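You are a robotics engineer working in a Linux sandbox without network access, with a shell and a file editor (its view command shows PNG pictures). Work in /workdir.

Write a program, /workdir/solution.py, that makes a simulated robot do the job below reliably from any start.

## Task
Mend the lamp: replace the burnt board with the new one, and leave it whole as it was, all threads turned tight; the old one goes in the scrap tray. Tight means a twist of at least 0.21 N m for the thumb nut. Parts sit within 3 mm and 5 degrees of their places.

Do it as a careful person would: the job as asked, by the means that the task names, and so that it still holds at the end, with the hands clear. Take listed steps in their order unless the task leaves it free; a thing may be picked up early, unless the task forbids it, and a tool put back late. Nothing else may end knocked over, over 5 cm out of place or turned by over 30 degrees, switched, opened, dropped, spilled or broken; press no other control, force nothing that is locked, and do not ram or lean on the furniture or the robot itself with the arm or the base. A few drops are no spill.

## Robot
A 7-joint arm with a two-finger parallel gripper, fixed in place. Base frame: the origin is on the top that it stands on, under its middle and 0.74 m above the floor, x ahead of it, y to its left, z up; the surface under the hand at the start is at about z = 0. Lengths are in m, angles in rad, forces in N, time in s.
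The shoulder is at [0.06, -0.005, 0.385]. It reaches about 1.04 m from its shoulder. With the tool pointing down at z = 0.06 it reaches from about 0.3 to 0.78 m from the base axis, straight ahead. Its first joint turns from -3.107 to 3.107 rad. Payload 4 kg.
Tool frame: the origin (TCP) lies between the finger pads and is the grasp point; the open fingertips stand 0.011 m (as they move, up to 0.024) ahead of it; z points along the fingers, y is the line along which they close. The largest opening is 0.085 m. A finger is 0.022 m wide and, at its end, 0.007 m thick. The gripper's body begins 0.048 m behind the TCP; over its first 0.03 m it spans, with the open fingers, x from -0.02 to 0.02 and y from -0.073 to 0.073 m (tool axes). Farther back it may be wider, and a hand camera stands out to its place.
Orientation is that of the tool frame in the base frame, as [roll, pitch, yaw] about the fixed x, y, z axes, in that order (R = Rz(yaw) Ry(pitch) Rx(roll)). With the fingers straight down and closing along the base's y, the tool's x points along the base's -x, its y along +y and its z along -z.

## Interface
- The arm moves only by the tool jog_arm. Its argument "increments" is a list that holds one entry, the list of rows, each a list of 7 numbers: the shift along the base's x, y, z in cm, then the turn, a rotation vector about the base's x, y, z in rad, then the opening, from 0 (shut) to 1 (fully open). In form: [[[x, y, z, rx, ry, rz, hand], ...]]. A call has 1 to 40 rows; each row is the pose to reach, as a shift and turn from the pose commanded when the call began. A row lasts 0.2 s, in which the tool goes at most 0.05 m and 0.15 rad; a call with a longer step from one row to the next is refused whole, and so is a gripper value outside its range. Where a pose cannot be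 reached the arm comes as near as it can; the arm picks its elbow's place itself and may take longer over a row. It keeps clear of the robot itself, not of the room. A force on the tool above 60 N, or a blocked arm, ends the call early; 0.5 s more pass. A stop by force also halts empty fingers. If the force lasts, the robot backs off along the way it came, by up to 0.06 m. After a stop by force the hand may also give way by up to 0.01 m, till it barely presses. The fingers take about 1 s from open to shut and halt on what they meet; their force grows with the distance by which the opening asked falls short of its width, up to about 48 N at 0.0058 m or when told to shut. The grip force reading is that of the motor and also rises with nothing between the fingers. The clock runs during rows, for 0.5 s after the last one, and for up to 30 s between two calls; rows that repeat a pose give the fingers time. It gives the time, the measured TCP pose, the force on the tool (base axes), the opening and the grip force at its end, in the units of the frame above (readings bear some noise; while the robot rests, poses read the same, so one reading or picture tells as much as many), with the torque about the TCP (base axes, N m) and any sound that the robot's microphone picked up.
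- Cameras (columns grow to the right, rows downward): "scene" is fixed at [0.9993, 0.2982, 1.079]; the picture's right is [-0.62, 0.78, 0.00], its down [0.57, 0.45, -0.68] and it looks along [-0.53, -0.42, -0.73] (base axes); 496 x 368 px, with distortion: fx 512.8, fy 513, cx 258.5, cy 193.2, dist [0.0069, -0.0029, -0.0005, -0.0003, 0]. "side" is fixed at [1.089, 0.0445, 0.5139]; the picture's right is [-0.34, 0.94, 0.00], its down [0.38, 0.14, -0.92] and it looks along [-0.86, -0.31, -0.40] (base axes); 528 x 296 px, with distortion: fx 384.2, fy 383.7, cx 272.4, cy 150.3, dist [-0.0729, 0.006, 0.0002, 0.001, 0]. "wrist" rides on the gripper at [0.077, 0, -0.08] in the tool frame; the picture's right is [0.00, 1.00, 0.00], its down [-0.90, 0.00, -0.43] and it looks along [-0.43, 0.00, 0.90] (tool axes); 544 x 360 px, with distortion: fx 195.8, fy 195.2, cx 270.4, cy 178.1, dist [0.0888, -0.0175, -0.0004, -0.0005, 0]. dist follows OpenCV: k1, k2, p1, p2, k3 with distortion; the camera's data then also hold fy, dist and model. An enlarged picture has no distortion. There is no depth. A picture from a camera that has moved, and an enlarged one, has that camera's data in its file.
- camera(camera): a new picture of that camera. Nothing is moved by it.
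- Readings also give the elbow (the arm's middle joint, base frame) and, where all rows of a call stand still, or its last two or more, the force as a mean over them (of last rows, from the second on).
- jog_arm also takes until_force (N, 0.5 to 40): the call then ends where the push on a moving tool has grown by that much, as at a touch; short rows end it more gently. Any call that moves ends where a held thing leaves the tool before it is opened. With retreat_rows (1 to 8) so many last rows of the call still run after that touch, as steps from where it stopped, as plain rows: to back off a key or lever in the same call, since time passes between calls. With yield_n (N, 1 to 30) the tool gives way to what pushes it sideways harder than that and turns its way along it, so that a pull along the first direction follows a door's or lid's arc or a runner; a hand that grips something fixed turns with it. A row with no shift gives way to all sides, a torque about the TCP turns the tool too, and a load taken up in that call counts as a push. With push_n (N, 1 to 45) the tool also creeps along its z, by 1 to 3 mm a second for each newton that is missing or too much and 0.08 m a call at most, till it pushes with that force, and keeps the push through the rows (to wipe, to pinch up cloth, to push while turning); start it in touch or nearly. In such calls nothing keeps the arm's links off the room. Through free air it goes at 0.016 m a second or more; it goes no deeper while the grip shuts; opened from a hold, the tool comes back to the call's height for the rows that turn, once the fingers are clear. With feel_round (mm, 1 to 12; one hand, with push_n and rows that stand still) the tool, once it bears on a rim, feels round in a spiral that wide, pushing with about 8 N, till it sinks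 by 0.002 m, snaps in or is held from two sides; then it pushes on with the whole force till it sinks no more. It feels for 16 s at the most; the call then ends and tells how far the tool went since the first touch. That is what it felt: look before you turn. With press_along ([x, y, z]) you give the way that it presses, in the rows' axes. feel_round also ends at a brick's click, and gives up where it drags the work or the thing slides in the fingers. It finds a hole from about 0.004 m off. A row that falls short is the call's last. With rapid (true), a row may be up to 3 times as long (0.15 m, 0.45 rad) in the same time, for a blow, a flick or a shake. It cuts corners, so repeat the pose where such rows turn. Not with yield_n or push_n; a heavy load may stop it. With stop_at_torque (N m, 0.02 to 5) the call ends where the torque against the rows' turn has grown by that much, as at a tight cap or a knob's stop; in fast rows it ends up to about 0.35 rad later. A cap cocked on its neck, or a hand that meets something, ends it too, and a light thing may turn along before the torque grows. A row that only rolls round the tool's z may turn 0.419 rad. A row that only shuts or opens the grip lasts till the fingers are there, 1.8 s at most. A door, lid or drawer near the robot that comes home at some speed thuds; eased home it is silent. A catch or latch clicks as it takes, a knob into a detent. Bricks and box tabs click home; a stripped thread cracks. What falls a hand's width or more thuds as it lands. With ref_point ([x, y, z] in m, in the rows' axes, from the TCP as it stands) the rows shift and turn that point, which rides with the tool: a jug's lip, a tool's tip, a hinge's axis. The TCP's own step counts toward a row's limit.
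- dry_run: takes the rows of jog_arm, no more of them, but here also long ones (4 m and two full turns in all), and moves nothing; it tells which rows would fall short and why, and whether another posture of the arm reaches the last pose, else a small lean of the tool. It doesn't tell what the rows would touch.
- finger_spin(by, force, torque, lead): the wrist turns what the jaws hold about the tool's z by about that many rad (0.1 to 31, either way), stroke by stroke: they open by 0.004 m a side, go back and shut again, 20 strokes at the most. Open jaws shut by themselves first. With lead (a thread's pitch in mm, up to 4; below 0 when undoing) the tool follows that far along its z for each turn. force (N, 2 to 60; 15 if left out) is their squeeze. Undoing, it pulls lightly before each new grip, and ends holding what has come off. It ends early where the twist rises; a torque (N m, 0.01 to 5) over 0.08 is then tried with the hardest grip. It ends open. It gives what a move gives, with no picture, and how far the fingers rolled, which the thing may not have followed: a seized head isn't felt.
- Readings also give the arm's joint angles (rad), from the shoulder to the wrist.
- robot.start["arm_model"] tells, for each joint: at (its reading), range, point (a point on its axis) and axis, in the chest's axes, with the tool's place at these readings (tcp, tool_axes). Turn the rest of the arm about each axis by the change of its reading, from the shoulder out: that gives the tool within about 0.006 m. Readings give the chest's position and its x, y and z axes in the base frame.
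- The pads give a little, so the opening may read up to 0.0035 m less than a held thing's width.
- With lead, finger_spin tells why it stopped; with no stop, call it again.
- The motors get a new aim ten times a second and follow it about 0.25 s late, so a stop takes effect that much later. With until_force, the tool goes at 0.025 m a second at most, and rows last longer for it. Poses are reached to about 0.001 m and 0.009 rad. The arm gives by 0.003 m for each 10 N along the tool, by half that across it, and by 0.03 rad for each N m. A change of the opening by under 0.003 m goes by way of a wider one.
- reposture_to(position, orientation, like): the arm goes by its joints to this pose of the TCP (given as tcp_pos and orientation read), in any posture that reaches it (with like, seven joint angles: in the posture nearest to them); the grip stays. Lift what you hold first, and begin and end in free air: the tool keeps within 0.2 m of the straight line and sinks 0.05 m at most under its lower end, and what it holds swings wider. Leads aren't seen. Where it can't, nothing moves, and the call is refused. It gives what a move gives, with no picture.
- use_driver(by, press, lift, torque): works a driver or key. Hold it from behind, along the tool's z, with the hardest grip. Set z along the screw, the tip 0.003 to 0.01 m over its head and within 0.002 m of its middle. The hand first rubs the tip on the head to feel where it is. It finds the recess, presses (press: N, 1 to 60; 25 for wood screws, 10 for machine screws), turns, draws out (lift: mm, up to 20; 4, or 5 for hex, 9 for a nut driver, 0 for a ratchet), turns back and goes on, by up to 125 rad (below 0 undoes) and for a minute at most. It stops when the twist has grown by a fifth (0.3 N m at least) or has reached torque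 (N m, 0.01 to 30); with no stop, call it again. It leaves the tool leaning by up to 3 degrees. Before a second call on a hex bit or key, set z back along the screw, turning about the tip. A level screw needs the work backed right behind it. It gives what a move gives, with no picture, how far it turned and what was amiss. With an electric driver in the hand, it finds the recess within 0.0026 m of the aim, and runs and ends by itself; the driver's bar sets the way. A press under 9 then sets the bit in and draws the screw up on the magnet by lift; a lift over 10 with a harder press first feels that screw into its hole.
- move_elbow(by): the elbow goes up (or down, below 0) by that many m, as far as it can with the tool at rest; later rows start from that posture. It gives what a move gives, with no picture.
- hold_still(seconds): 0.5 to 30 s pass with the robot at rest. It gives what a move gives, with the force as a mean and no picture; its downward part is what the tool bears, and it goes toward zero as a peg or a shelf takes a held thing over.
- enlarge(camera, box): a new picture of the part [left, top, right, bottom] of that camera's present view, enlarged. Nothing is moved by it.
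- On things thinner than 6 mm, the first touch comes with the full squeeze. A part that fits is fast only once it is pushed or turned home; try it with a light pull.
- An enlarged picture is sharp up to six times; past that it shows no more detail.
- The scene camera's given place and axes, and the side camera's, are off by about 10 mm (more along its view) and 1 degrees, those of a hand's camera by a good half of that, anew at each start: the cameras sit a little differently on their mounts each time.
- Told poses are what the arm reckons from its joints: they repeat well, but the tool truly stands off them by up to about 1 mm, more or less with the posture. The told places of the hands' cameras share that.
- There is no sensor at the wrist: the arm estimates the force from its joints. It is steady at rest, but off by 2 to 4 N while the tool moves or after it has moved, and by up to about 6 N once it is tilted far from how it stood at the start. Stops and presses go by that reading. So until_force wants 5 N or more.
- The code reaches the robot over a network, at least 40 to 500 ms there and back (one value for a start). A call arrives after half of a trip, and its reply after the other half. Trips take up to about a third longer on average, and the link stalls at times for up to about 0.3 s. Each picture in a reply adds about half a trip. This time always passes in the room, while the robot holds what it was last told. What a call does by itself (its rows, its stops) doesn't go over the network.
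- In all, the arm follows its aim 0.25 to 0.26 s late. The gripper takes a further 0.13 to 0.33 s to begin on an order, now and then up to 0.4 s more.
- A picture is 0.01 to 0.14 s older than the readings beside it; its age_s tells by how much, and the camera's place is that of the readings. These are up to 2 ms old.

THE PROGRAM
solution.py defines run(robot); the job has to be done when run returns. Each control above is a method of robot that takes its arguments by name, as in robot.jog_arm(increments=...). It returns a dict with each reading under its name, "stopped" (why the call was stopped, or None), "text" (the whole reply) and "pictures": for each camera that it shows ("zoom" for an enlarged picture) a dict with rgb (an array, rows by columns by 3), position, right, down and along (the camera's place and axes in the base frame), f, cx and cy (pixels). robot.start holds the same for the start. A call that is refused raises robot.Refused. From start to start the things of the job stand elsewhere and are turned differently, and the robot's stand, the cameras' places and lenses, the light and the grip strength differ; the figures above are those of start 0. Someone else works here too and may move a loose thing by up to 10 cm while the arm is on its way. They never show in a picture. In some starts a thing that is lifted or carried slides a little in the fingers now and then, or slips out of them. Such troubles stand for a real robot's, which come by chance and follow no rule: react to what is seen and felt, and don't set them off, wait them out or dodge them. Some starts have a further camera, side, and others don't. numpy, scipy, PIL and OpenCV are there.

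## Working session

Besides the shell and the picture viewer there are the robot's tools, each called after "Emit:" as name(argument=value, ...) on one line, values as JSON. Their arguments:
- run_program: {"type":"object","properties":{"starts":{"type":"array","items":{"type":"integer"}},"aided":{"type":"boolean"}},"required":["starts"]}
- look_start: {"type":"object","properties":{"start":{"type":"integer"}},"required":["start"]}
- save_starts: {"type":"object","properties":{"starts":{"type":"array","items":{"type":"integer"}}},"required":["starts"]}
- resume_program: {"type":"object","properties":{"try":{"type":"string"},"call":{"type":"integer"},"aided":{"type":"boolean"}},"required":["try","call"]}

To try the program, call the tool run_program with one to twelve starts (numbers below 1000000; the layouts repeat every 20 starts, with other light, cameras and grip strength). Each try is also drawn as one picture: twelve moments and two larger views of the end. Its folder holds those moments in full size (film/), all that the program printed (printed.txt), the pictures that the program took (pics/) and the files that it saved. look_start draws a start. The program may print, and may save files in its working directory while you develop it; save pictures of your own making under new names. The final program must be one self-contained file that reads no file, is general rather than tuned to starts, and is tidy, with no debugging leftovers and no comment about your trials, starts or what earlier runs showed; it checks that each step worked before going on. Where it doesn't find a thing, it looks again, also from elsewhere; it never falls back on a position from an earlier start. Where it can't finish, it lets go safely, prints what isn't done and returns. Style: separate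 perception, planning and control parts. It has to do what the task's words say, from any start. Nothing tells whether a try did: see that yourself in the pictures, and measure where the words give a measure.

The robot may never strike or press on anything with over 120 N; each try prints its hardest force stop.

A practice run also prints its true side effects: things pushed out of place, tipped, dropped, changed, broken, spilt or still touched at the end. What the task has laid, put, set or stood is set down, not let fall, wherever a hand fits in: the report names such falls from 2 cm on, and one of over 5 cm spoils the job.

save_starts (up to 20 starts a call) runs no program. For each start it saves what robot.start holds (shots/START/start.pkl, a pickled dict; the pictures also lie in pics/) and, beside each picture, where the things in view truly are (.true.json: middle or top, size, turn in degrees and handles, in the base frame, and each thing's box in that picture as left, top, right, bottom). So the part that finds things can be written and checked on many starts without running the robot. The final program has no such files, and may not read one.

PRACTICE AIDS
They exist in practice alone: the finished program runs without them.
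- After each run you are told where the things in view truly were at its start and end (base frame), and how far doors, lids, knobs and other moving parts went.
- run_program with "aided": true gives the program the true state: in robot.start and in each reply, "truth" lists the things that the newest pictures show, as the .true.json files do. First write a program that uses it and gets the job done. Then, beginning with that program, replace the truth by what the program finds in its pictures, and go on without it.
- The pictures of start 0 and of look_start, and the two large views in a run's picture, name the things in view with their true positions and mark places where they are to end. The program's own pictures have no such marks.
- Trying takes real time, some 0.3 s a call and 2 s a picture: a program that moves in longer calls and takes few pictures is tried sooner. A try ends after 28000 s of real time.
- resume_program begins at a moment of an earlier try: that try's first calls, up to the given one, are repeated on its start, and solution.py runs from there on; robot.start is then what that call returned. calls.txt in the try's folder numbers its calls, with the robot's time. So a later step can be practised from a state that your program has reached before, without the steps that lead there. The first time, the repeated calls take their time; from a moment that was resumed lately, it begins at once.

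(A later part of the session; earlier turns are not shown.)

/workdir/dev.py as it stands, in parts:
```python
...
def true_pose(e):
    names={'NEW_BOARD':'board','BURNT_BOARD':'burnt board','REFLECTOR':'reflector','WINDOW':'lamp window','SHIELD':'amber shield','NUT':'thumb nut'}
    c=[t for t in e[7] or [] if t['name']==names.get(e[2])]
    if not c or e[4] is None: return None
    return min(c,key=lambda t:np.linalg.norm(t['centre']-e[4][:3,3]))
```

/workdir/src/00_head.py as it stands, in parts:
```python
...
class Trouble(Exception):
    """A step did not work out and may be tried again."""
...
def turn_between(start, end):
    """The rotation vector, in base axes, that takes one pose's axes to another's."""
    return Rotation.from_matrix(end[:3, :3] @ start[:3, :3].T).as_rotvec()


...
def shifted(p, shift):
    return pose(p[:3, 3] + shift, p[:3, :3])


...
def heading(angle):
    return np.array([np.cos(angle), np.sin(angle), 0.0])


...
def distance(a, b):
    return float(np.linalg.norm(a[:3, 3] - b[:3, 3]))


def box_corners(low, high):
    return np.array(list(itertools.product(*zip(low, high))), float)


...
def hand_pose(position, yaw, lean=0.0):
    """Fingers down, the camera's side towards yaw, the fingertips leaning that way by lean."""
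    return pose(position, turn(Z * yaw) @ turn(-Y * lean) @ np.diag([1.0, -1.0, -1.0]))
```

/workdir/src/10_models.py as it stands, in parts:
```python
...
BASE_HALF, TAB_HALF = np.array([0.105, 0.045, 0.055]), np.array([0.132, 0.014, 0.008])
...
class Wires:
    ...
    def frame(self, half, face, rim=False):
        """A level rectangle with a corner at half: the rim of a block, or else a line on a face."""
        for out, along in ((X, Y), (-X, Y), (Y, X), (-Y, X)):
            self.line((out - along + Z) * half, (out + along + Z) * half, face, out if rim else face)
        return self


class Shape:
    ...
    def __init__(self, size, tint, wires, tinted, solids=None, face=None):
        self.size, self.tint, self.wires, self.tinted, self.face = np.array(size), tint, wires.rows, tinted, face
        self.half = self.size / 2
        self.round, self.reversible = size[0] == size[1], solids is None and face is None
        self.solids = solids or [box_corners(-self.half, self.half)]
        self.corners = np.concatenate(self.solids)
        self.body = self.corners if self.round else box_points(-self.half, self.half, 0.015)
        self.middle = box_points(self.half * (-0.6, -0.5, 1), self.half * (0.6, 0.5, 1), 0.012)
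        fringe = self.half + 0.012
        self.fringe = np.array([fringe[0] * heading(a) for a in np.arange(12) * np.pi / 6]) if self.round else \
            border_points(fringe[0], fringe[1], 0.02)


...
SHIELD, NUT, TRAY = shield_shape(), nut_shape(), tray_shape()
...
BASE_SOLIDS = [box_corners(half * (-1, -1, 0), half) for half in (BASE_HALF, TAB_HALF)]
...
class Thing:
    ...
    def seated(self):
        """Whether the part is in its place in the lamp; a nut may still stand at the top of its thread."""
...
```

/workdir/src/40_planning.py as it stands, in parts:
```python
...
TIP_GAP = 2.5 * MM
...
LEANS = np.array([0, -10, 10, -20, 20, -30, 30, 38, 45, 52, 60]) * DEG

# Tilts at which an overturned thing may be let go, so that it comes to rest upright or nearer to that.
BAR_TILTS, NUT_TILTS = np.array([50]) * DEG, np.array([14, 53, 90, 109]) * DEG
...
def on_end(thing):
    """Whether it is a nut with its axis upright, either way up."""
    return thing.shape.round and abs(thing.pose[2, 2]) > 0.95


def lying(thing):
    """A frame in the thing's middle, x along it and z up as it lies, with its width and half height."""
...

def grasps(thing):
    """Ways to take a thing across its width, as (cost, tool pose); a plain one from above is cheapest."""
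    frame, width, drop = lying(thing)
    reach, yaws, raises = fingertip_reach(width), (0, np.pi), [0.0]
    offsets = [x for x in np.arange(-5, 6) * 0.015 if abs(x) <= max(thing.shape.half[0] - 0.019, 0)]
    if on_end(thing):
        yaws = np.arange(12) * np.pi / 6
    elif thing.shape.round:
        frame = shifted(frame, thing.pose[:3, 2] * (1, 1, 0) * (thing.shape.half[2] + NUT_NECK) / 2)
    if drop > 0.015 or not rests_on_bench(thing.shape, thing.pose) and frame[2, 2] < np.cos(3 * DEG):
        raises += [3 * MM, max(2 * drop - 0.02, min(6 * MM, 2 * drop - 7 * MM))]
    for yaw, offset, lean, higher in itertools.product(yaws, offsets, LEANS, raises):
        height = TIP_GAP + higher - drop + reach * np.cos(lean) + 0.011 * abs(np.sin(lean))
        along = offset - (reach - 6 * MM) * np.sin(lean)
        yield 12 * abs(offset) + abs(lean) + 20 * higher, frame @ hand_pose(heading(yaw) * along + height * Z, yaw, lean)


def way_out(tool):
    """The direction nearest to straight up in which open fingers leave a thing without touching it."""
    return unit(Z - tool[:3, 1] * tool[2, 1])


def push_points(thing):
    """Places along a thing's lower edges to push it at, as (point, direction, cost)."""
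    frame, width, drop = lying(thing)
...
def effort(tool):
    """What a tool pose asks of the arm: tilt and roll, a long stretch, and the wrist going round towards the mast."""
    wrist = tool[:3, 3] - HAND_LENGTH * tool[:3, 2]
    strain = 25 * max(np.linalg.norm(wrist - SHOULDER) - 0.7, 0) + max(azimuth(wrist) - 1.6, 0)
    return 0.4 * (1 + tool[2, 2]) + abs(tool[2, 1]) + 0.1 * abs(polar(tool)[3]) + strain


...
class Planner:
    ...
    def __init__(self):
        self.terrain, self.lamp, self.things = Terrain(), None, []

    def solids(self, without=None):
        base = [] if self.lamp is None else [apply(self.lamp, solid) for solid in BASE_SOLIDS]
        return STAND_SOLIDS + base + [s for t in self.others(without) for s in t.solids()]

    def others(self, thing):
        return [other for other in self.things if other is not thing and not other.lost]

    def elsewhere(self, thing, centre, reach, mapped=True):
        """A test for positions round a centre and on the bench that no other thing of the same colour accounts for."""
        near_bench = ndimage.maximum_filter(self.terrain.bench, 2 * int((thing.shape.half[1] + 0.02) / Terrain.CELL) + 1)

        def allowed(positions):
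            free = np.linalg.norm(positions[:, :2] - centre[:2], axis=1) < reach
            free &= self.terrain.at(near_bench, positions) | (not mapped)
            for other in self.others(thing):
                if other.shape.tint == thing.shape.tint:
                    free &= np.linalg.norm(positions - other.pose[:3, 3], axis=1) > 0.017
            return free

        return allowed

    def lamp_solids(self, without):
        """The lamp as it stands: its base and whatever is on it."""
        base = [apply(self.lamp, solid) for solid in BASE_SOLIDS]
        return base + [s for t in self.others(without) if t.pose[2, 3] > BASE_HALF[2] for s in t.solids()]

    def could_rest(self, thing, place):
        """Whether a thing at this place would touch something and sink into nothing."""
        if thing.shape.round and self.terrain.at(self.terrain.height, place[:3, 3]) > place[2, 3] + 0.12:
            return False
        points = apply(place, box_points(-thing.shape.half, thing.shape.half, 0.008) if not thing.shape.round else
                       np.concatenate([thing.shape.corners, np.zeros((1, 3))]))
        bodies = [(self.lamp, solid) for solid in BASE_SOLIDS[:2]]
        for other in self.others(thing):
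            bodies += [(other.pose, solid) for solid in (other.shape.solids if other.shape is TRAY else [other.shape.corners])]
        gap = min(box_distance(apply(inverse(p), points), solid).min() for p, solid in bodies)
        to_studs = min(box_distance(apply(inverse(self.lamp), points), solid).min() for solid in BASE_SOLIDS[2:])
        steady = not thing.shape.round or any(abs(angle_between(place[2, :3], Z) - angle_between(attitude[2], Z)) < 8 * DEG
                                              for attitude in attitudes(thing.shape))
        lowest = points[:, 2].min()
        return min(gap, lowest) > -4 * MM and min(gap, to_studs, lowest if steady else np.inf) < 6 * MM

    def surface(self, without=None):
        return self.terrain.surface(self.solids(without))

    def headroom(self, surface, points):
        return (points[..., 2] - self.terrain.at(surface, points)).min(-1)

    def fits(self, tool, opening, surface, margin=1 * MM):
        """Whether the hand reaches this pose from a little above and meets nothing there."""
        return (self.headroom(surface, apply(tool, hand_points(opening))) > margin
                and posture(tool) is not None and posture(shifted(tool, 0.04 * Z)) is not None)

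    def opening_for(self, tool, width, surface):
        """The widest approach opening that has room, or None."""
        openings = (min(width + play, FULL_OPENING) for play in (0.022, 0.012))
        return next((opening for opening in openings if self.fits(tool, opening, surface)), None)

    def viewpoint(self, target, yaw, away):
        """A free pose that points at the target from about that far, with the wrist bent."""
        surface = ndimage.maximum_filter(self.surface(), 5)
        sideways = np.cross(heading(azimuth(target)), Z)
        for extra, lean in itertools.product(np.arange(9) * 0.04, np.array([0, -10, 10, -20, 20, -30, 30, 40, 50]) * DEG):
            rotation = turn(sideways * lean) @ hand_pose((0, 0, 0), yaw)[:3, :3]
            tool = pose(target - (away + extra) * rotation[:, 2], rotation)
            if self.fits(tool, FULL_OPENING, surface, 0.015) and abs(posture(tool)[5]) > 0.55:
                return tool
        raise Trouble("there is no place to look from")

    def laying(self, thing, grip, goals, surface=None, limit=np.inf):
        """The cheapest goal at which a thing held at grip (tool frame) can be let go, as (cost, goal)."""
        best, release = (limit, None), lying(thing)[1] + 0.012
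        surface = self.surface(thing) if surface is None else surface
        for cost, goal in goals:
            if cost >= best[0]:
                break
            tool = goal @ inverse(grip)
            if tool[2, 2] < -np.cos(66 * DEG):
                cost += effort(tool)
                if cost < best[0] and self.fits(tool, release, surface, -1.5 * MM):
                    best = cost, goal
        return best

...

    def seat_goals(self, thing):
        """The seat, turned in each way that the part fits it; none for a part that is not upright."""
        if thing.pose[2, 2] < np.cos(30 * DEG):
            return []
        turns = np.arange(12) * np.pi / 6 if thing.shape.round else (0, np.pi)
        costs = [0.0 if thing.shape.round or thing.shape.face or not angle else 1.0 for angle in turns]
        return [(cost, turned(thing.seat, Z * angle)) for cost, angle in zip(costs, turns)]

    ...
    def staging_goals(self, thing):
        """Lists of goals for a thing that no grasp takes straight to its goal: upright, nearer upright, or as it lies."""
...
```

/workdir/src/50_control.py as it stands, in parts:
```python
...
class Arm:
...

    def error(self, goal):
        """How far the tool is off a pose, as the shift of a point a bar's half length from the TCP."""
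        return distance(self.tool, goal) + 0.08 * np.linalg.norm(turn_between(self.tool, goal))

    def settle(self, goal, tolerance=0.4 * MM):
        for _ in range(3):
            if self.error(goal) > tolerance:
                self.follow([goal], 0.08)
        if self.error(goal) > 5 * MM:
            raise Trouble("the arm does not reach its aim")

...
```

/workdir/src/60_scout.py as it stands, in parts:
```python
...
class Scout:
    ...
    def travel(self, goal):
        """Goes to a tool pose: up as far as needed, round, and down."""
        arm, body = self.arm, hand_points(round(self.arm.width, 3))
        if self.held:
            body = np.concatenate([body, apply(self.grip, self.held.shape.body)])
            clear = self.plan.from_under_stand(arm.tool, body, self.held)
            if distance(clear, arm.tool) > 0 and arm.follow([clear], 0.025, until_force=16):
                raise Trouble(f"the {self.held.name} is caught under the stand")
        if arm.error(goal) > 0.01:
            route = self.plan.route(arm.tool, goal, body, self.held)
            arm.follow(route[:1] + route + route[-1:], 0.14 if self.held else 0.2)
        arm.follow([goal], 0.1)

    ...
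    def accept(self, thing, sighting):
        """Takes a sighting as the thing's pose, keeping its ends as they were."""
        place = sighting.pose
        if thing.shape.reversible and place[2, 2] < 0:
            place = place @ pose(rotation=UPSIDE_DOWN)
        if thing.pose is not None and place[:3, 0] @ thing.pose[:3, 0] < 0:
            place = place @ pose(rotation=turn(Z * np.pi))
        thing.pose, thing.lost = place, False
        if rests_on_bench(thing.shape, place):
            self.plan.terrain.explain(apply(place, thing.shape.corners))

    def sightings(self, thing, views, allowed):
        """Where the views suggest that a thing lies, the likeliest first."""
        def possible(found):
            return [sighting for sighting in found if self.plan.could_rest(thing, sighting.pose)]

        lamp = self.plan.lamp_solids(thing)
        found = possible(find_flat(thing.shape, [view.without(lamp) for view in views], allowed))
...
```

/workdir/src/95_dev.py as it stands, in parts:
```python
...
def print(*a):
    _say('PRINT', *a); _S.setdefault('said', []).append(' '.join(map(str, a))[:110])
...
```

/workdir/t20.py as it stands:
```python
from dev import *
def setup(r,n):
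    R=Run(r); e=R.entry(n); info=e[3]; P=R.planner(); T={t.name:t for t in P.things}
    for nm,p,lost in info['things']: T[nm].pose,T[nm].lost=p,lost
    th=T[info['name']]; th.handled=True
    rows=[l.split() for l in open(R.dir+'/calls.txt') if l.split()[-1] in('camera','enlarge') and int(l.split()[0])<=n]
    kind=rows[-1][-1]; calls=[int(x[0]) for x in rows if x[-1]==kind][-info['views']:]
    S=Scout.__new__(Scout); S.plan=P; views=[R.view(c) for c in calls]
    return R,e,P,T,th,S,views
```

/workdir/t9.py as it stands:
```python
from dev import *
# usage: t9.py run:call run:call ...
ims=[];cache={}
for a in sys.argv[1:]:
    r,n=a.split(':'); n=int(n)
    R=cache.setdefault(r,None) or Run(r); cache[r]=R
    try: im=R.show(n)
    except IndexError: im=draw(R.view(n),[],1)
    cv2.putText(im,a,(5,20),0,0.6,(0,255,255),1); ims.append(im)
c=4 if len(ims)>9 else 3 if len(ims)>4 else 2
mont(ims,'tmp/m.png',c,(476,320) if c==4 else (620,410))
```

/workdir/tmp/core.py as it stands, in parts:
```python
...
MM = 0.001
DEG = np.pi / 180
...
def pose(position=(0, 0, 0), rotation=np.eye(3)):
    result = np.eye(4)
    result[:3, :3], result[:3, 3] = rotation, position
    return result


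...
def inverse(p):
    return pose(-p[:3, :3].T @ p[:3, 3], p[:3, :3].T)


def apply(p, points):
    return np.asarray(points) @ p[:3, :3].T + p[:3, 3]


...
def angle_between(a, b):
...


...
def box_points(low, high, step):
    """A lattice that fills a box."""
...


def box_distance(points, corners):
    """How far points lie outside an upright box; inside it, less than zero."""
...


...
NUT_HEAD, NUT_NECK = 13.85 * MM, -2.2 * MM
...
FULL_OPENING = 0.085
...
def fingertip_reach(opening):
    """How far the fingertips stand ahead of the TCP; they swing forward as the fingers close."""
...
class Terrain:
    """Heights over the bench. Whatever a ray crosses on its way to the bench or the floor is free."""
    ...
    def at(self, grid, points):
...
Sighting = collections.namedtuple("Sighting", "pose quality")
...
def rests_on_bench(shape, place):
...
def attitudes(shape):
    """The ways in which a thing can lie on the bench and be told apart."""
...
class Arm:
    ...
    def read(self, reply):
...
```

View /workdir/tmp/m.png

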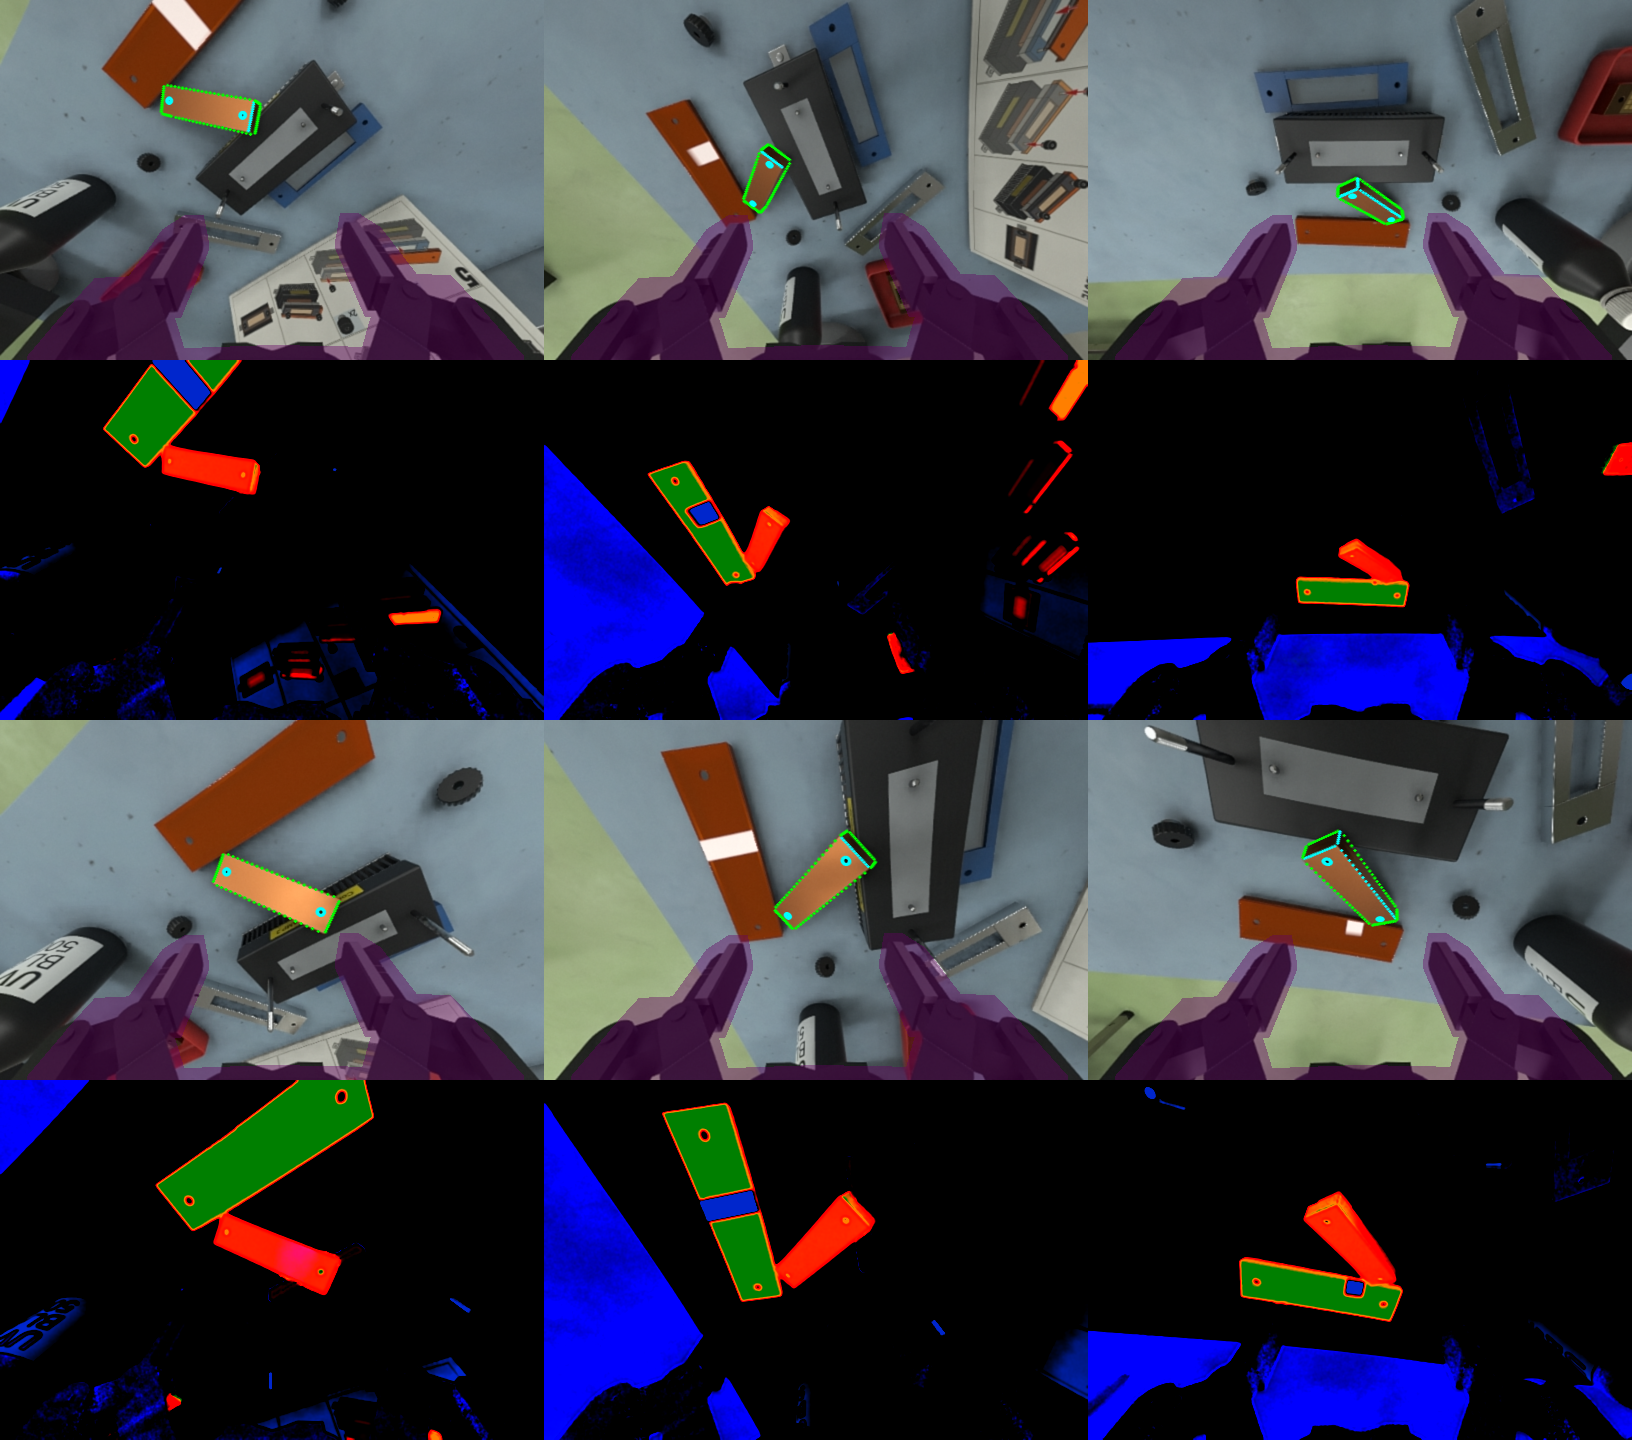

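```bash
cd /workdir && cp -r src bak/src_0040 && python3 - <<'EOF'
import re
def sub(path, old, new, count=1):
    s=open(path).read()
    assert s.count(old)>=1, (path, old)
    assert count!=1 or s.count(old)==1, (path, old, s.count(old))
    open(path,'w').write(s.replace(old,new))
P='src/40_planning.py'
s=open(P).read()
a=s.index('    def elsewhere(self'); b=s.index('    def surface(self, without=None)')
s=s[:a]+'''    def elsewhere(self, thing, centre, reach, mapped=True):
        """A test for positions round a centre and on the bench that no other thing of the same colour accounts for."""
        near_bench = ndimage.maximum_filter(self.terrain.bench, 2 * int((thing.shape.half[1] + 0.02) / Terrain.CELL) + 1)

        def allowed(positions):
            free = np.linalg.norm(positions[:, :2] - centre[:2], axis=1) < reach
            free &= self.terrain.at(near_bench, positions) | (not mapped)
            for other in self.others(thing):
                if other.shape.tint == thing.shape.tint:
                    free &= np.linalg.norm(positions - other.pose[:3, 3], axis=1) > 0.017
            return free

        return allowed

    def walled_off(self, thing, point):
        """Whether something wide and tall stands between a point and where a dropped thing was last."""
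        line = np.linspace(thing.pose[:3, 3], point, 60)
        return self.terrain.at(ndimage.minimum_filter(self.terrain.height, 17), line).max() > 0.08

    def lamp_solids(self, without):
        """The lamp as it stands: its base and whatever is on it."""
        base = [apply(self.lamp, solid) for solid in BASE_SOLIDS]
        return base + [s for t in self.others(without) if t.pose[2, 3] > BASE_HALF[2] for s in t.solids()]

    def gaps(self, thing, place):
        """How far a thing at this place would be from each other thing; less than zero where it sinks in."""
        return {other: gap(thing.shape, place, other.pose, other.shape.solids if other.shape is TRAY else [other.shape.corners])
                for other in self.others(thing)}

    def displaced(self, thing, place):
        """The loose things that cannot be where they were last seen, if a thing is at this place."""
        return [other for other, room in self.gaps(thing, place).items() if room < -4 * MM and not other.seated()]

    def could_rest(self, thing, place):
        """Whether a thing at this place would touch something, and sink into nothing that is fixed."""
        shape, gaps = thing.shape, self.gaps(thing, place)
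        points = apply(place, shape.filling)
        if np.median(self.terrain.at(self.terrain.height, points)) > points[:, 2].max() + 0.06:
            return False
        lowest, to_base = points[:, 2].min(), gap(shape, place, self.lamp, BASE_SOLIDS[:2])
        steady = not shape.round or any(abs(angle_between(place[2, :3], Z) - angle_between(attitude[2], Z)) < 8 * DEG
                                        for attitude in attitudes(shape))
        touches = min(lowest if steady else np.inf, gap(shape, place, self.lamp, BASE_SOLIDS), *gaps.values()) < 6 * MM
        return touches and min(lowest, to_base, *(room for other, room in gaps.items() if other.seated())) > -4 * MM

'''+s[b:]
open(P,'w').write(s)
sub(P,'''def way_out(tool):''','''def gap(shape, place, frame, boxes):
    """The least distance from a shape at a place to some boxes given in a frame."""
    points = apply(inverse(frame) @ place, shape.filling)
    return min(box_distance(points, box).min() for box in boxes)


def way_out(tool):''')
sub('src/10_models.py','''        self.middle = box_points(''','''        self.filling = np.vstack([self.corners, 0 * Z]) if self.round else box_points(-self.half, self.half, 0.008)
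        self.middle = box_points(''')
S='src/60_scout.py'
sub(S,'''        def possible(found):
            return [sighting for sighting in found if self.plan.could_rest(thing, sighting.pose)]
''','''        def possible(found):
            return [Sighting(place, quality * (0.8 if self.plan.displaced(thing, place) else 1)) for place, quality in found
                    if allowed(place[None, :3, 3])[0] and self.plan.could_rest(thing, place)]
''')
sub(S,'''        thing.pose, thing.lost = place, False
''','''        thing.pose, thing.lost = place, False
        for other in self.plan.displaced(thing, place):
            other.lost = True
''')
EOF
cat > t24.py <<'EOF'
from t20 import *
import multiprocessing as mp
def work(a):
    r,n=a.split(':'); n=int(n); r=r if '_' in r else '022_start'+r
    R,e,P,T,th,S,views=setup(r,n); t=time.time()
    tr=true_pose(e); c=views[1].pose[:3,3]*(1,1,0)
    f=S.sightings(th,views,P.elsewhere(th,c,0.6))
    def d(p):
        tp=true_pose((*e[:4],p,*e[5:])); return np.linalg.norm(p[:3,3]-tp['centre'])*1000 if tp else -1
    return '%s %s %.0fs | '%(a,e[2],time.time()-t)+' | '.join('(%.0f %.0f %.0f) t%.0f q%.2f d%.0f %s'%(*p[:3,3]*1000,angle_between(p[:3,2],Z)/DEG,q,d(p),'W' if P.walled_off(th,p[:3,3]) else '') for p,q in f[:4])
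if __name__=='__main__':
    with mp.Pool(2) as p:
        for l in p.imap(work,sys.argv[1:]): print(l)
EOF
grep -n "study\|-> (\[" runs/022_start44/log.txt | awk -F'[][ ]' '$2>=440' | head -4 | cut -c1-120; grep -A3 "left the tool" runs/020_start51/log.txt | grep -c . ; awk -F'[][ ]' '$2>=430 && $2<=470' runs/020_start51/log.txt | grep -- "-> (\[" | cut -c1-200;  awk -F'[][ ]' '$2>=357 && $2<=400' runs/022_start47/log.txt | grep -- "-> (\[" | cut -c1-200
```

```text
118:[441 874s] study new board [ 0.707 -0.174  0.   ] {'close': False} q [-0.2  1.1  0.3  0.8 -0.3  1.3 -0.6]
119:[451 891s]    -> (['(756.9 -532.5 9.0 y138.9 t180.0) q0.47', '(758.4 -504.8 17.9 y-45.3 t90.0) q0.15', '(702.4 -496.
120:[451 891s] study new board [ 0.757 -0.533  0.009] {'close': True} q [-0.3  1.1 -0.   0.7  0.   1.4  1.2]
121:[460 932s]    -> (['(760.6 -437.8 9.0 y-162.0 t0.2) q0.00', '(777.3 -435.2 9.0 y-25.4 t0.1) q0.00', '(772.2 -456.3 1
14
[441 858s]    -> (['(459.9 62.6 24.2 y-179.8 t1.4) q0.55', '(459.9 62.5 23.7 y-0.5 t3.0) q0.55', '(460.0 67.1 28.1 y178.5 t169.2) q0.53'], 'err [0.9 3.6 1.2] yaw 3.2 true tilt 0')
[450 896s]    -> (['(459.3 60.6 27.1 y-0.5 t3.3) q0.46', '(459.4 58.2 32.9 y0.5 t16.3) q0.40', '(458.0 54.0 42.8 y-3.0 t78.7) q0.38'], 'err [0.3 1.6 4.1] yaw 2.5 true tilt 0')
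[462 940s]    -> (['(451.5 185.4 64.3 y-1.3 t5.4) q0.00'], 'err [ -7.5 126.4  41.3] yaw 1.7 true tilt 0')
[367 739s]    -> (['(158.5 -240.6 18.0 y8.0 t90.0) q0.42', '(498.8 -188.2 70.3 y-0.3 t3.5) q0.00'], 'err [-103.5   24.4   -8. ] yaw 21.0 true tilt 15')
[376 785s]    -> (['(267.1 -273.6 50.6 y160.0 t165.6) q0.43', '(185.5 -281.1 62.4 y-140.2 t26.2) q0.42', '(179.8 -265.3 62.1 y13.9 t50.8) q0.41'], 'err [ 5.1 -8.6 24.6] yaw -7.0 true tilt 15')
[387 821s]    -> (['(251.2 -257.4 9.0 y-15.4 t180.0) q0.58', '(501.8 -186.2 64.4 y0.1 t0.3) q0.00'], 'err [-10.8   7.6 -17. ] yaw -2.4 true tilt 15')
[396 866s]    -> (['(238.3 -238.3 17.9 y-13.0 t90.0) q0.40', '(178.1 -250.0 50.5 y-7.0 t20.5) q0.39', '(161.5 -268.9 43.2 y31.0 t69.4) q0.36'], 'err [-23.7  26.7  -8.1] yaw -0.0 true tilt 15')
```

```bash
cd /workdir && python3 t24.py 44:451 53:472 53:507 53:528 53:537 020_start51:441 020_start51:450 47:367 47:376 47:387 50:864 50:887 50:932 50:983 50:1016 50:1061 50:1107 50:1145 | cut -c1-210; python3 t9.py 020_start51:437 020_start51:441 020_start51:450 022_start47:363 022_start47:367 022_start47:376
```

```text
44:451 NEW_BOARD 28s | (748 -158 9) t0 q0.63 d1  | (748 -158 9) t1 q0.59 d1  | (748 -158 9) t1 q0.58 d1  | (748 -158 9) t1 q0.58 d1 
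53:472 NEW_BOARD 29s | (528 -96 39) t151 q0.66 d1  | (528 -96 39) t151 q0.66 d1  | (528 -96 39) t151 q0.66 d1  | (278 -573 9) t0 q0.10 d540 W
53:507 NEW_BOARD 30s | (528 -96 39) t151 q0.64 d0  | (528 -96 39) t151 q0.64 d1  | (528 -96 39) t151 q0.64 d1  | (236 -220 67) t97 q0.41 d318 
53:528 NEW_BOARD 26s | (527 -95 38) t72 q0.55 d2  | (517 -102 60) t172 q0.48 d24  | (540 -84 18) t90 q0.39 d27  | (644 -110 9) t180 q0.38 d121 
53:537 NEW_BOARD 29s | (528 -97 40) t150 q0.70 d1  | (528 -97 40) t150 q0.70 d1  | (528 -97 40) t150 q0.70 d1  | (528 -97 40) t150 q0.70 d1 
020_start51:441 NEW_BOARD 33s | (460 63 24) t1 q0.55 d4  | (460 63 30) t6 q0.54 d8  | (460 67 27) t169 q0.54 d9  | (459 68 30) t170 q0.52 d11 
020_start51:450 NEW_BOARD 33s | (459 59 25) t2 q0.50 d2  | (459 61 27) t3 q0.46 d4  | (458 54 43) t79 q0.38 d21  | (459 59 29) t18 q0.32 d6 
47:367 BURNT_BOARD 31s | (263 -264 26) t15 q0.55 d1  | (263 -264 26) t15 q0.55 d1  | (264 -262 9) t0 q0.46 d17  | (263 -265 26) t165 q0.45 d1 
47:376 BURNT_BOARD 31s | (263 -265 26) t165 q0.62 d1  | (263 -265 26) t15 q0.57 d1  | (398 -131 54) t64 q0.50 d193  | (427 -87 26) t66 q0.46 d243 
47:387 BURNT_BOARD 31s | (263 -264 27) t165 q0.60 d1  | (263 -264 27) t166 q0.59 d1  | (263 -265 27) t165 q0.59 d1  | (263 -262 26) t18 q0.52 d3 
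50:864 NUT 22s | (338 61 12) t53 q0.52 d376  | (883 -107 12) t53 q0.49 d570  | (597 55 14) t90 q0.48 d444  | (884 -111 14) t90 q0.44 d569 
50:887 NUT 20s | (370 -320 30) t164 q0.72 d27  | (372 -316 28) t90 q0.69 d26  | (358 23 14) t90 q0.67 d338  | (385 -312 32) t62 q0.65 d39 
50:932 NUT 15s | (891 -104 20) t54 q0.57 d578  | (604 181 14) t90 q0.40 d555  | (605 182 10) t180 q0.31 d557  | (578 -163 110) t8 q0.00 d290 
50:983 NUT 17s | (852 -118 36) t50 q0.76 d537  | (862 -108 33) t116 q0.58 d550  | (882 -101 17) t115 q0.56 d571  | (881 -101 14) t90 q0.55 d570 
50:1016 NUT 14s | (196 47 12) t53 q0.54 d394  | (194 60 10) t0 q0.45 d407  | (195 56 14) t90 q0.45 d403  | (392 -145 71) t62 q0.43 d185 
50:1061 NUT 23s | (479 -127 91) t96 q0.57 d241  | (885 -104 14) t90 q0.50 d572  | (885 -109 12) t53 q0.47 d570  | (598 33 14) t90 q0.45 d426 
50:1107 NUT 17s | (366 323 12) t53 q0.59 d638 W | (367 322 10) t0 q0.54 d637 W | (366 327 10) t180 q0.45 d642 W | (369 372 14) t90 q0.43 d687 
50:1145 NUT 17s | (380 -311 29) t77 q0.62 d33  | (368 -319 26) t97 q0.56 d22  | (881 -106 22) t133 q0.54 d568  | (877 -118 27) t46 q0.49 d560 
```

View /workdir/tmp/m.png

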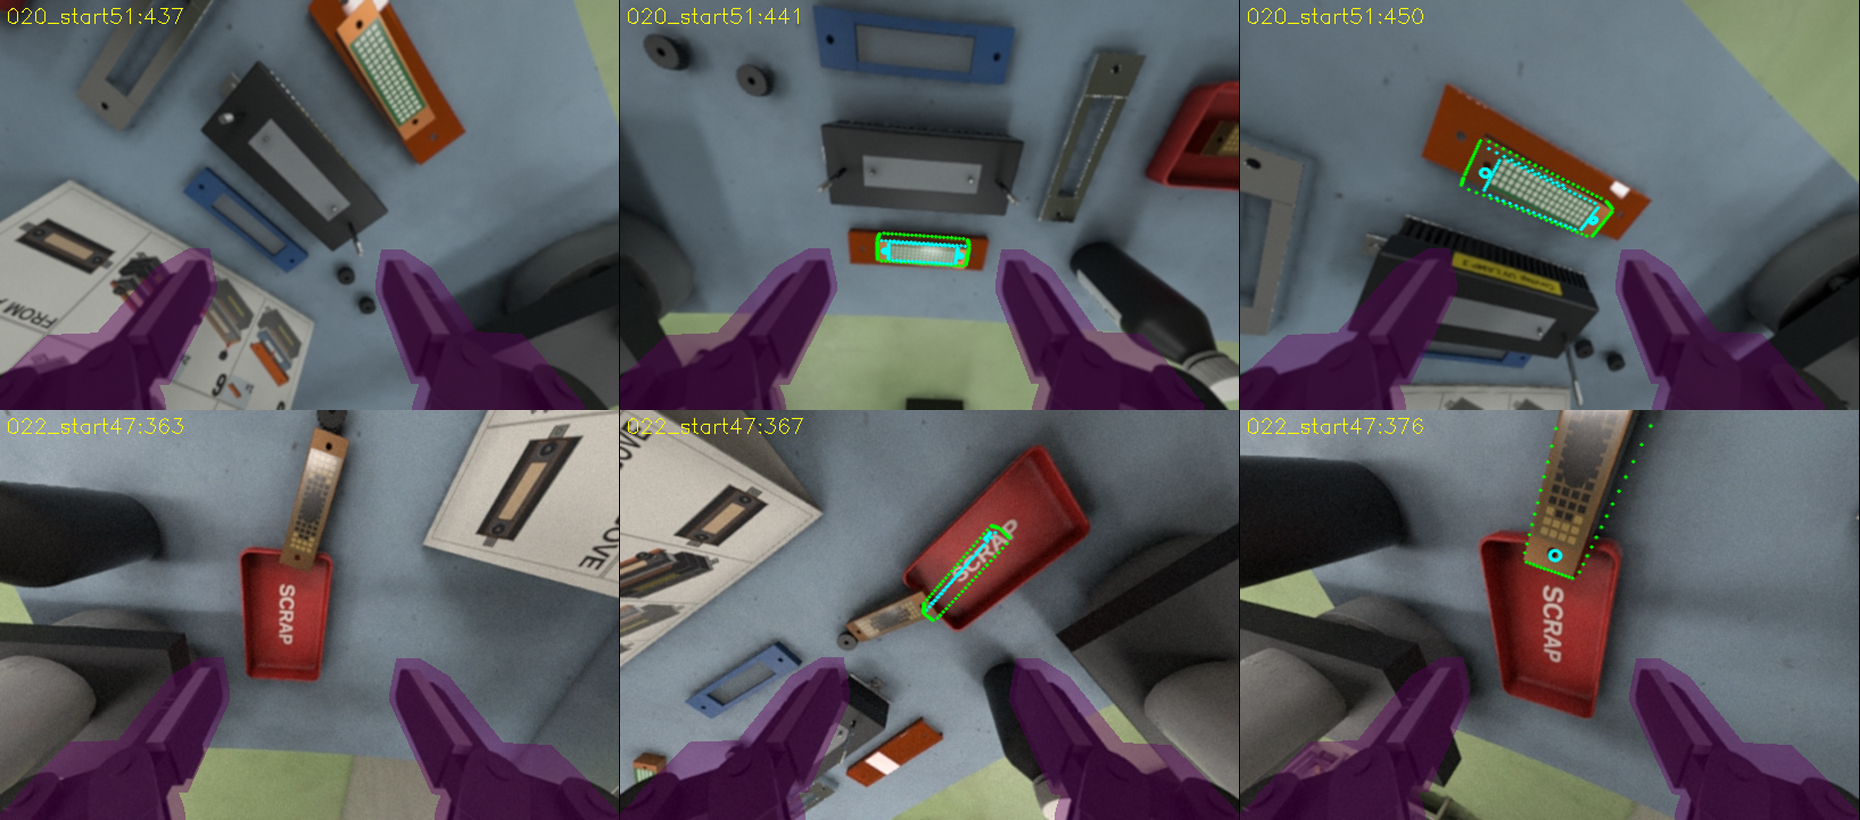

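```bash
cd /workdir
cat > edit.py <<'EOF'
def sub(path, old, new):
    path='/workdir/src/'+path
    s=open(path).read()
    assert s.count(old)==1, (path, old, s.count(old))
    open(path,'w').write(s.replace(old,new))
def between(path, a, b, new):
    path='/workdir/src/'+path
    s=open(path).read()
    assert s.count(a)==1, (a, s.count(a))
    i=s.index(a); j=s.index(b,i+1)
    open(path,'w').write(s[:i]+new+s[j:])
EOF
grep -n "walled_off\|displaced" src/*.py | cut -c1-140; cat t13.py
```

```text
src/40_planning.py:169:    def walled_off(self, thing, point):
src/40_planning.py:184:    def displaced(self, thing, place):
src/60_scout.py:74:        for other in self.plan.displaced(thing, place):
src/60_scout.py:82:            return [Sighting(place, quality * (0.8 if self.plan.displaced(thing, place) else 1)) for place, quality in fo
from t11 import *
# nut righting feasibility on synthetic layouts
rng=np.random.default_rng(0)
def settle(n):
    a=angle_between(n.pose[:3,2],Z)/DEG; b=0 if a<25 else 49 if a<68 else 90 if a<117 else 180
    att=turn(Z*(bearing(n.pose[:3,2])+np.pi/2))@turn(X*b*DEG); n.pose=pose((*n.pose[:2,3],resting_height(NUT,att)),att); return b
for s in map(int,sys.argv[1:]):
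    P,th=synth(s); n=th['n1']; home=n.pose; out=[]; t0=time.time()
    for att in (ON_SIDE,UPSIDE_DOWN,ON_RIM):
        for _ in range(200):
            p=P.lamp@pose((rng.uniform(-.25,.25),rng.uniform(-.18,.18),resting_height(NUT,att)),turn(Z*rng.uniform(-3,3))@att)
            if P.headroom(P.surface(n),apply(p,NUT.corners))>-.0005: break
        n.pose=p; txt=[]
        for k in range(7):
            done,t=step(P,n,P.seat_goals(n),0.4)
            if done: txt.append(t[:5]+(str((inverse(P.lamp)@n.pose)[:2,3].round(2)) if t[0]=='S' else '')); break
            txt.append(t[:2]+''.join(c for c in t[4:] if c not in 'l()x')[:0]+'%d'%settle(n))
        out.append(' '.join(txt))
    print(s,' | '.join(out),'%.0fs'%(time.time()-t0),flush=True)
```

```bash
cd /workdir && cat t11.py | head -60; python3 - <<'EOF'
from edit import *
P='40_planning.py'
# grasps: nut offsets, skew grasps
between(P,'def grasps(thing):','def gap(shape','''def grasps(thing):
    """Ways to take a thing across its width, as (cost, tool pose); a plain one from above is cheapest.

    A tipped nut may also be taken askew, at a high cost, because it then turns in the fingers as it likes.
    """
    frame, width, drop = lying(thing)
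    reach, raises = fingertip_reach(width), [0.0]
    if thing.shape.round:
        offsets, yaws = {0.0: 0.0, -6 * MM: 0.7, 6 * MM: 0.7}, np.arange(12) * np.pi / 6
        yaws = {yaw: 0.0 if on_end(thing) or abs(np.sin(yaw)) < 0.1 else ASKEW for yaw in yaws}
        frame = shifted(frame, thing.pose[:3, 2] * (1, 1, 0) * (thing.shape.half[2] + NUT_NECK) / 2)
    else:
        offsets = {x: 12 * abs(x) for x in np.arange(-5, 6) * 0.015 if abs(x) <= thing.shape.half[0] - 0.019}
        yaws = {0.0: 0.0, np.pi: 0.0}
    if drop > 0.015 or not rests_on_bench(thing.shape, thing.pose) and frame[2, 2] < np.cos(3 * DEG):
        raises += [3 * MM, max(2 * drop - 0.02, min(6 * MM, 2 * drop - 7 * MM))]
    for yaw, offset, lean, higher in itertools.product(yaws, offsets, LEANS, raises):
        height = TIP_GAP + higher - drop + reach * np.cos(lean) + 0.011 * abs(np.sin(lean))
        along = offset - (reach - 6 * MM) * np.sin(lean)
        cost = yaws[yaw] + offsets[offset] + abs(lean) + 20 * higher
        yield cost, frame @ hand_pose(heading(yaw) * along + height * Z, yaw, lean)


''')
sub(P,'''# Tilts at which''','''# Costs of grasps: the most for one that sets a part in its seat, the most for any proper one, and that of a skew one.
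NEAT, PROPER, ASKEW = 0.4, 4.0, 5.0

# Tilts at which''')
sub(P,'''        self.terrain, self.lamp, self.things = Terrain(), None, []
''','''        self.terrain, self.lamp, self.things, self.mishaps = Terrain(), None, [], []

    def misgiving(self, tool):
        """An added cost for tool poses like those at which something has gone wrong before."""
        return sum(max(1.5 - separation(tool, other) / 0.015, 0) for other in self.mishaps)
''')
sub('00_head.py','''def box_corners(low, high):''','''def separation(a, b):
    """How far two poses are apart, as the shift of a point a bar's half length from their origin."""
    return distance(a, b) + 0.08 * np.linalg.norm(turn_between(a, b))


def box_corners(low, high):''')
between('50_control.py','    def error(self, goal):','    def settle','')
sub('50_control.py','if self.error(goal) > tolerance','if separation(self.tool, goal) > tolerance')
sub('50_control.py','if self.error(goal) > 5','if separation(self.tool, goal) > 5')
sub('60_scout.py','arm.error(goal)','separation(arm.tool, goal)')
between(P,'    def opening_for(','    def viewpoint','''    def opening_for(self, tool, width, surface):
        """The widest approach opening that has room, also for closing from it, or None."""
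        narrow, wide = (min(width + play, FULL_OPENING) for play in (0.012, 0.022))
        if not (self.fits(tool, narrow, surface) and self.fits(tool, width + 2 * MM, surface, -1 * MM)):
            return None
        return wide if self.fits(tool, wide, surface) else narrow

''')
between(P,'    def laying(','    def seat_goals','''    def laying(self, thing, grip, goals, surface=None, limit=np.inf, slack=0):
        """The cheapest goal at which a thing held at grip (tool frame) can be let go, as (cost, goal).

        A slack of 1 allows for a grip that has come out a little other than planned.
        """
        best, release = (limit, None), lying(thing)[1] + 0.012
        surface = self.surface(thing) if surface is None else surface
        for cost, goal in goals:
            if cost >= best[0]:
                break
            tool = goal @ inverse(grip)
            if tool[2, 2] < -np.cos((66 + 5 * slack) * DEG):
                cost += effort(tool) + self.misgiving(tool)
                if cost < best[0] and self.fits(tool, release, surface, -(1.5 + 2 * slack) * MM):
                    best = cost, goal
        return best

    def goal_in_hand(self, thing, grip, goals):
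        """Where to let go of a held thing: at one of the goals, or failing that at a stage on the way."""
        for options in itertools.chain([goals], self.staging_goals(thing)):
            for slack in (0, 1):
                goal = self.laying(thing, grip, options, slack=slack)[1]
                if goal is not None:
                    return goal
        raise Trouble(f"the {thing.name} cannot be set down as it is held")

    def taking(self, thing, goals, limit=PROPER):
        """The cheapest grasp within the cost limit that also serves one of the goals.

        Returns (tool pose, opening), or None.
        """
        surface, width = self.surface(thing), lying(thing)[1]
        options = [(cost + self.misgiving(tool), tool) for cost, tool in grasps(thing) if cost <= limit]
        options = sorted(((cost + 0.5 * effort(tool), tool) for cost, tool in options if cost <= limit),
                         key=lambda option: option[0])
        best, best_cost = None, np.inf
        for cost, tool in options:
            opening = cost < best_cost and self.opening_for(tool, width, surface)
            if opening:
                rest, goal = self.laying(thing, inverse(tool) @ thing.pose, goals, surface, best_cost - cost)
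                if goal is not None:
                    best, best_cost = (tool, opening), cost + rest
        return best

''')
EOF
```

```text
from dev import *
def synth(s):
    d={}
    for f in glob.glob(f'shots/{s}/pics/*.true.json'):
        t=json.load(open(f))
        for x in (t['things'] if isinstance(t,dict) else t): d[x['name']]=x
    l=d['reflector']; P=Planner(); L=flat_pose(*l['centre'][:2],0,l['yaw']*DEG); P.lamp=L; T=P.terrain
    loc=apply(inverse(L),T.points); T.height[loc[...,1]<0.49]=0; T.bench=(loc[...,1]<0.49)&(loc[...,1]>-0.237)
    T.block(apply(L@flat_pose(.101,.34,0,10*DEG),box_corners((-.21,-.1,0),(.21,.1,0))),0.29); T.block(apply(L,box_corners((.24,-.177,0),(.32,-.097,0))),0.29); T.bench&=T.height==0
    th={}
    for n,sh,x in (('shield',SHIELD,0),('window',WINDOW,0),('reflector',REFLECTOR,0),('n1',NUT,STUD_X),('n2',NUT,-STUD_X),('burnt',BURNT_BOARD,0),('new',NEW_BOARD,0)):
        t=Thing(n,sh,L@pose((x,0,SEAT_HEIGHT[sh]))); t.seat=t.pose; th[n]=t
    b=d['board']; th['new'].pose=flat_pose(*b['centre'],b['yaw']*DEG); th['tray']=Thing('tray',TRAY,L@pose((.38,.053,.015)))
    P.things=list(th.values())
    for n in ('shield','window','reflector','n1','n2'): th[n].spot=P.free_spots(th[n],1)[0][1]
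    for n in ('shield','window','reflector','n1','n2'): th[n].pose=th[n].spot; th[n].spot=None
    return P,th
def lean(t): return 180-angle_between(t[:3,2],Z)/DEG
def step(P,t,goals,limit):
    for k,g in enumerate(itertools.chain([goals],P.staging_goals(t))):
        r=g and P.taking(t,g,limit if k==0 else np.inf)
        if r:
            goal=P.laying(t,inverse(r[0])@t.pose,g,P.surface(t))[1]; l2=lean(goal@inverse(t.pose)@r[0]); off=(inverse(t.pose)@r[0])[0,3]; t.pose=goal
            return k==0,'%s(l%.0f x%.0f->l%.0f)'%('go' if k==0 else 'park',lean(r[0]),off*1000,l2)
    r=P.nudge(t)
    if r: t.pose=r[2]; return False,'push(l%.0f %s)'%(lean(r[0]),((r[1]-r[0])[:2,3]*1000).round())
    return True,'STUCK'
if __name__=='__main__':
  for s in range(20):
    t0=time.time(); P,th=synth(s); out=[]
    for t,g,lim in ((th['burnt'],lambda:P.tray_goals(th['burnt'],th['tray']),np.inf),(th['new'],lambda:P.seat_goals(th['new']),0.4)):
        for k in range(5):
            done,txt=step(P,t,g(),lim); out.append(txt)
            if done: break
        out.append('|')
    print(s,' '.join(out),'%.0fs'%(time.time()-t0))
```

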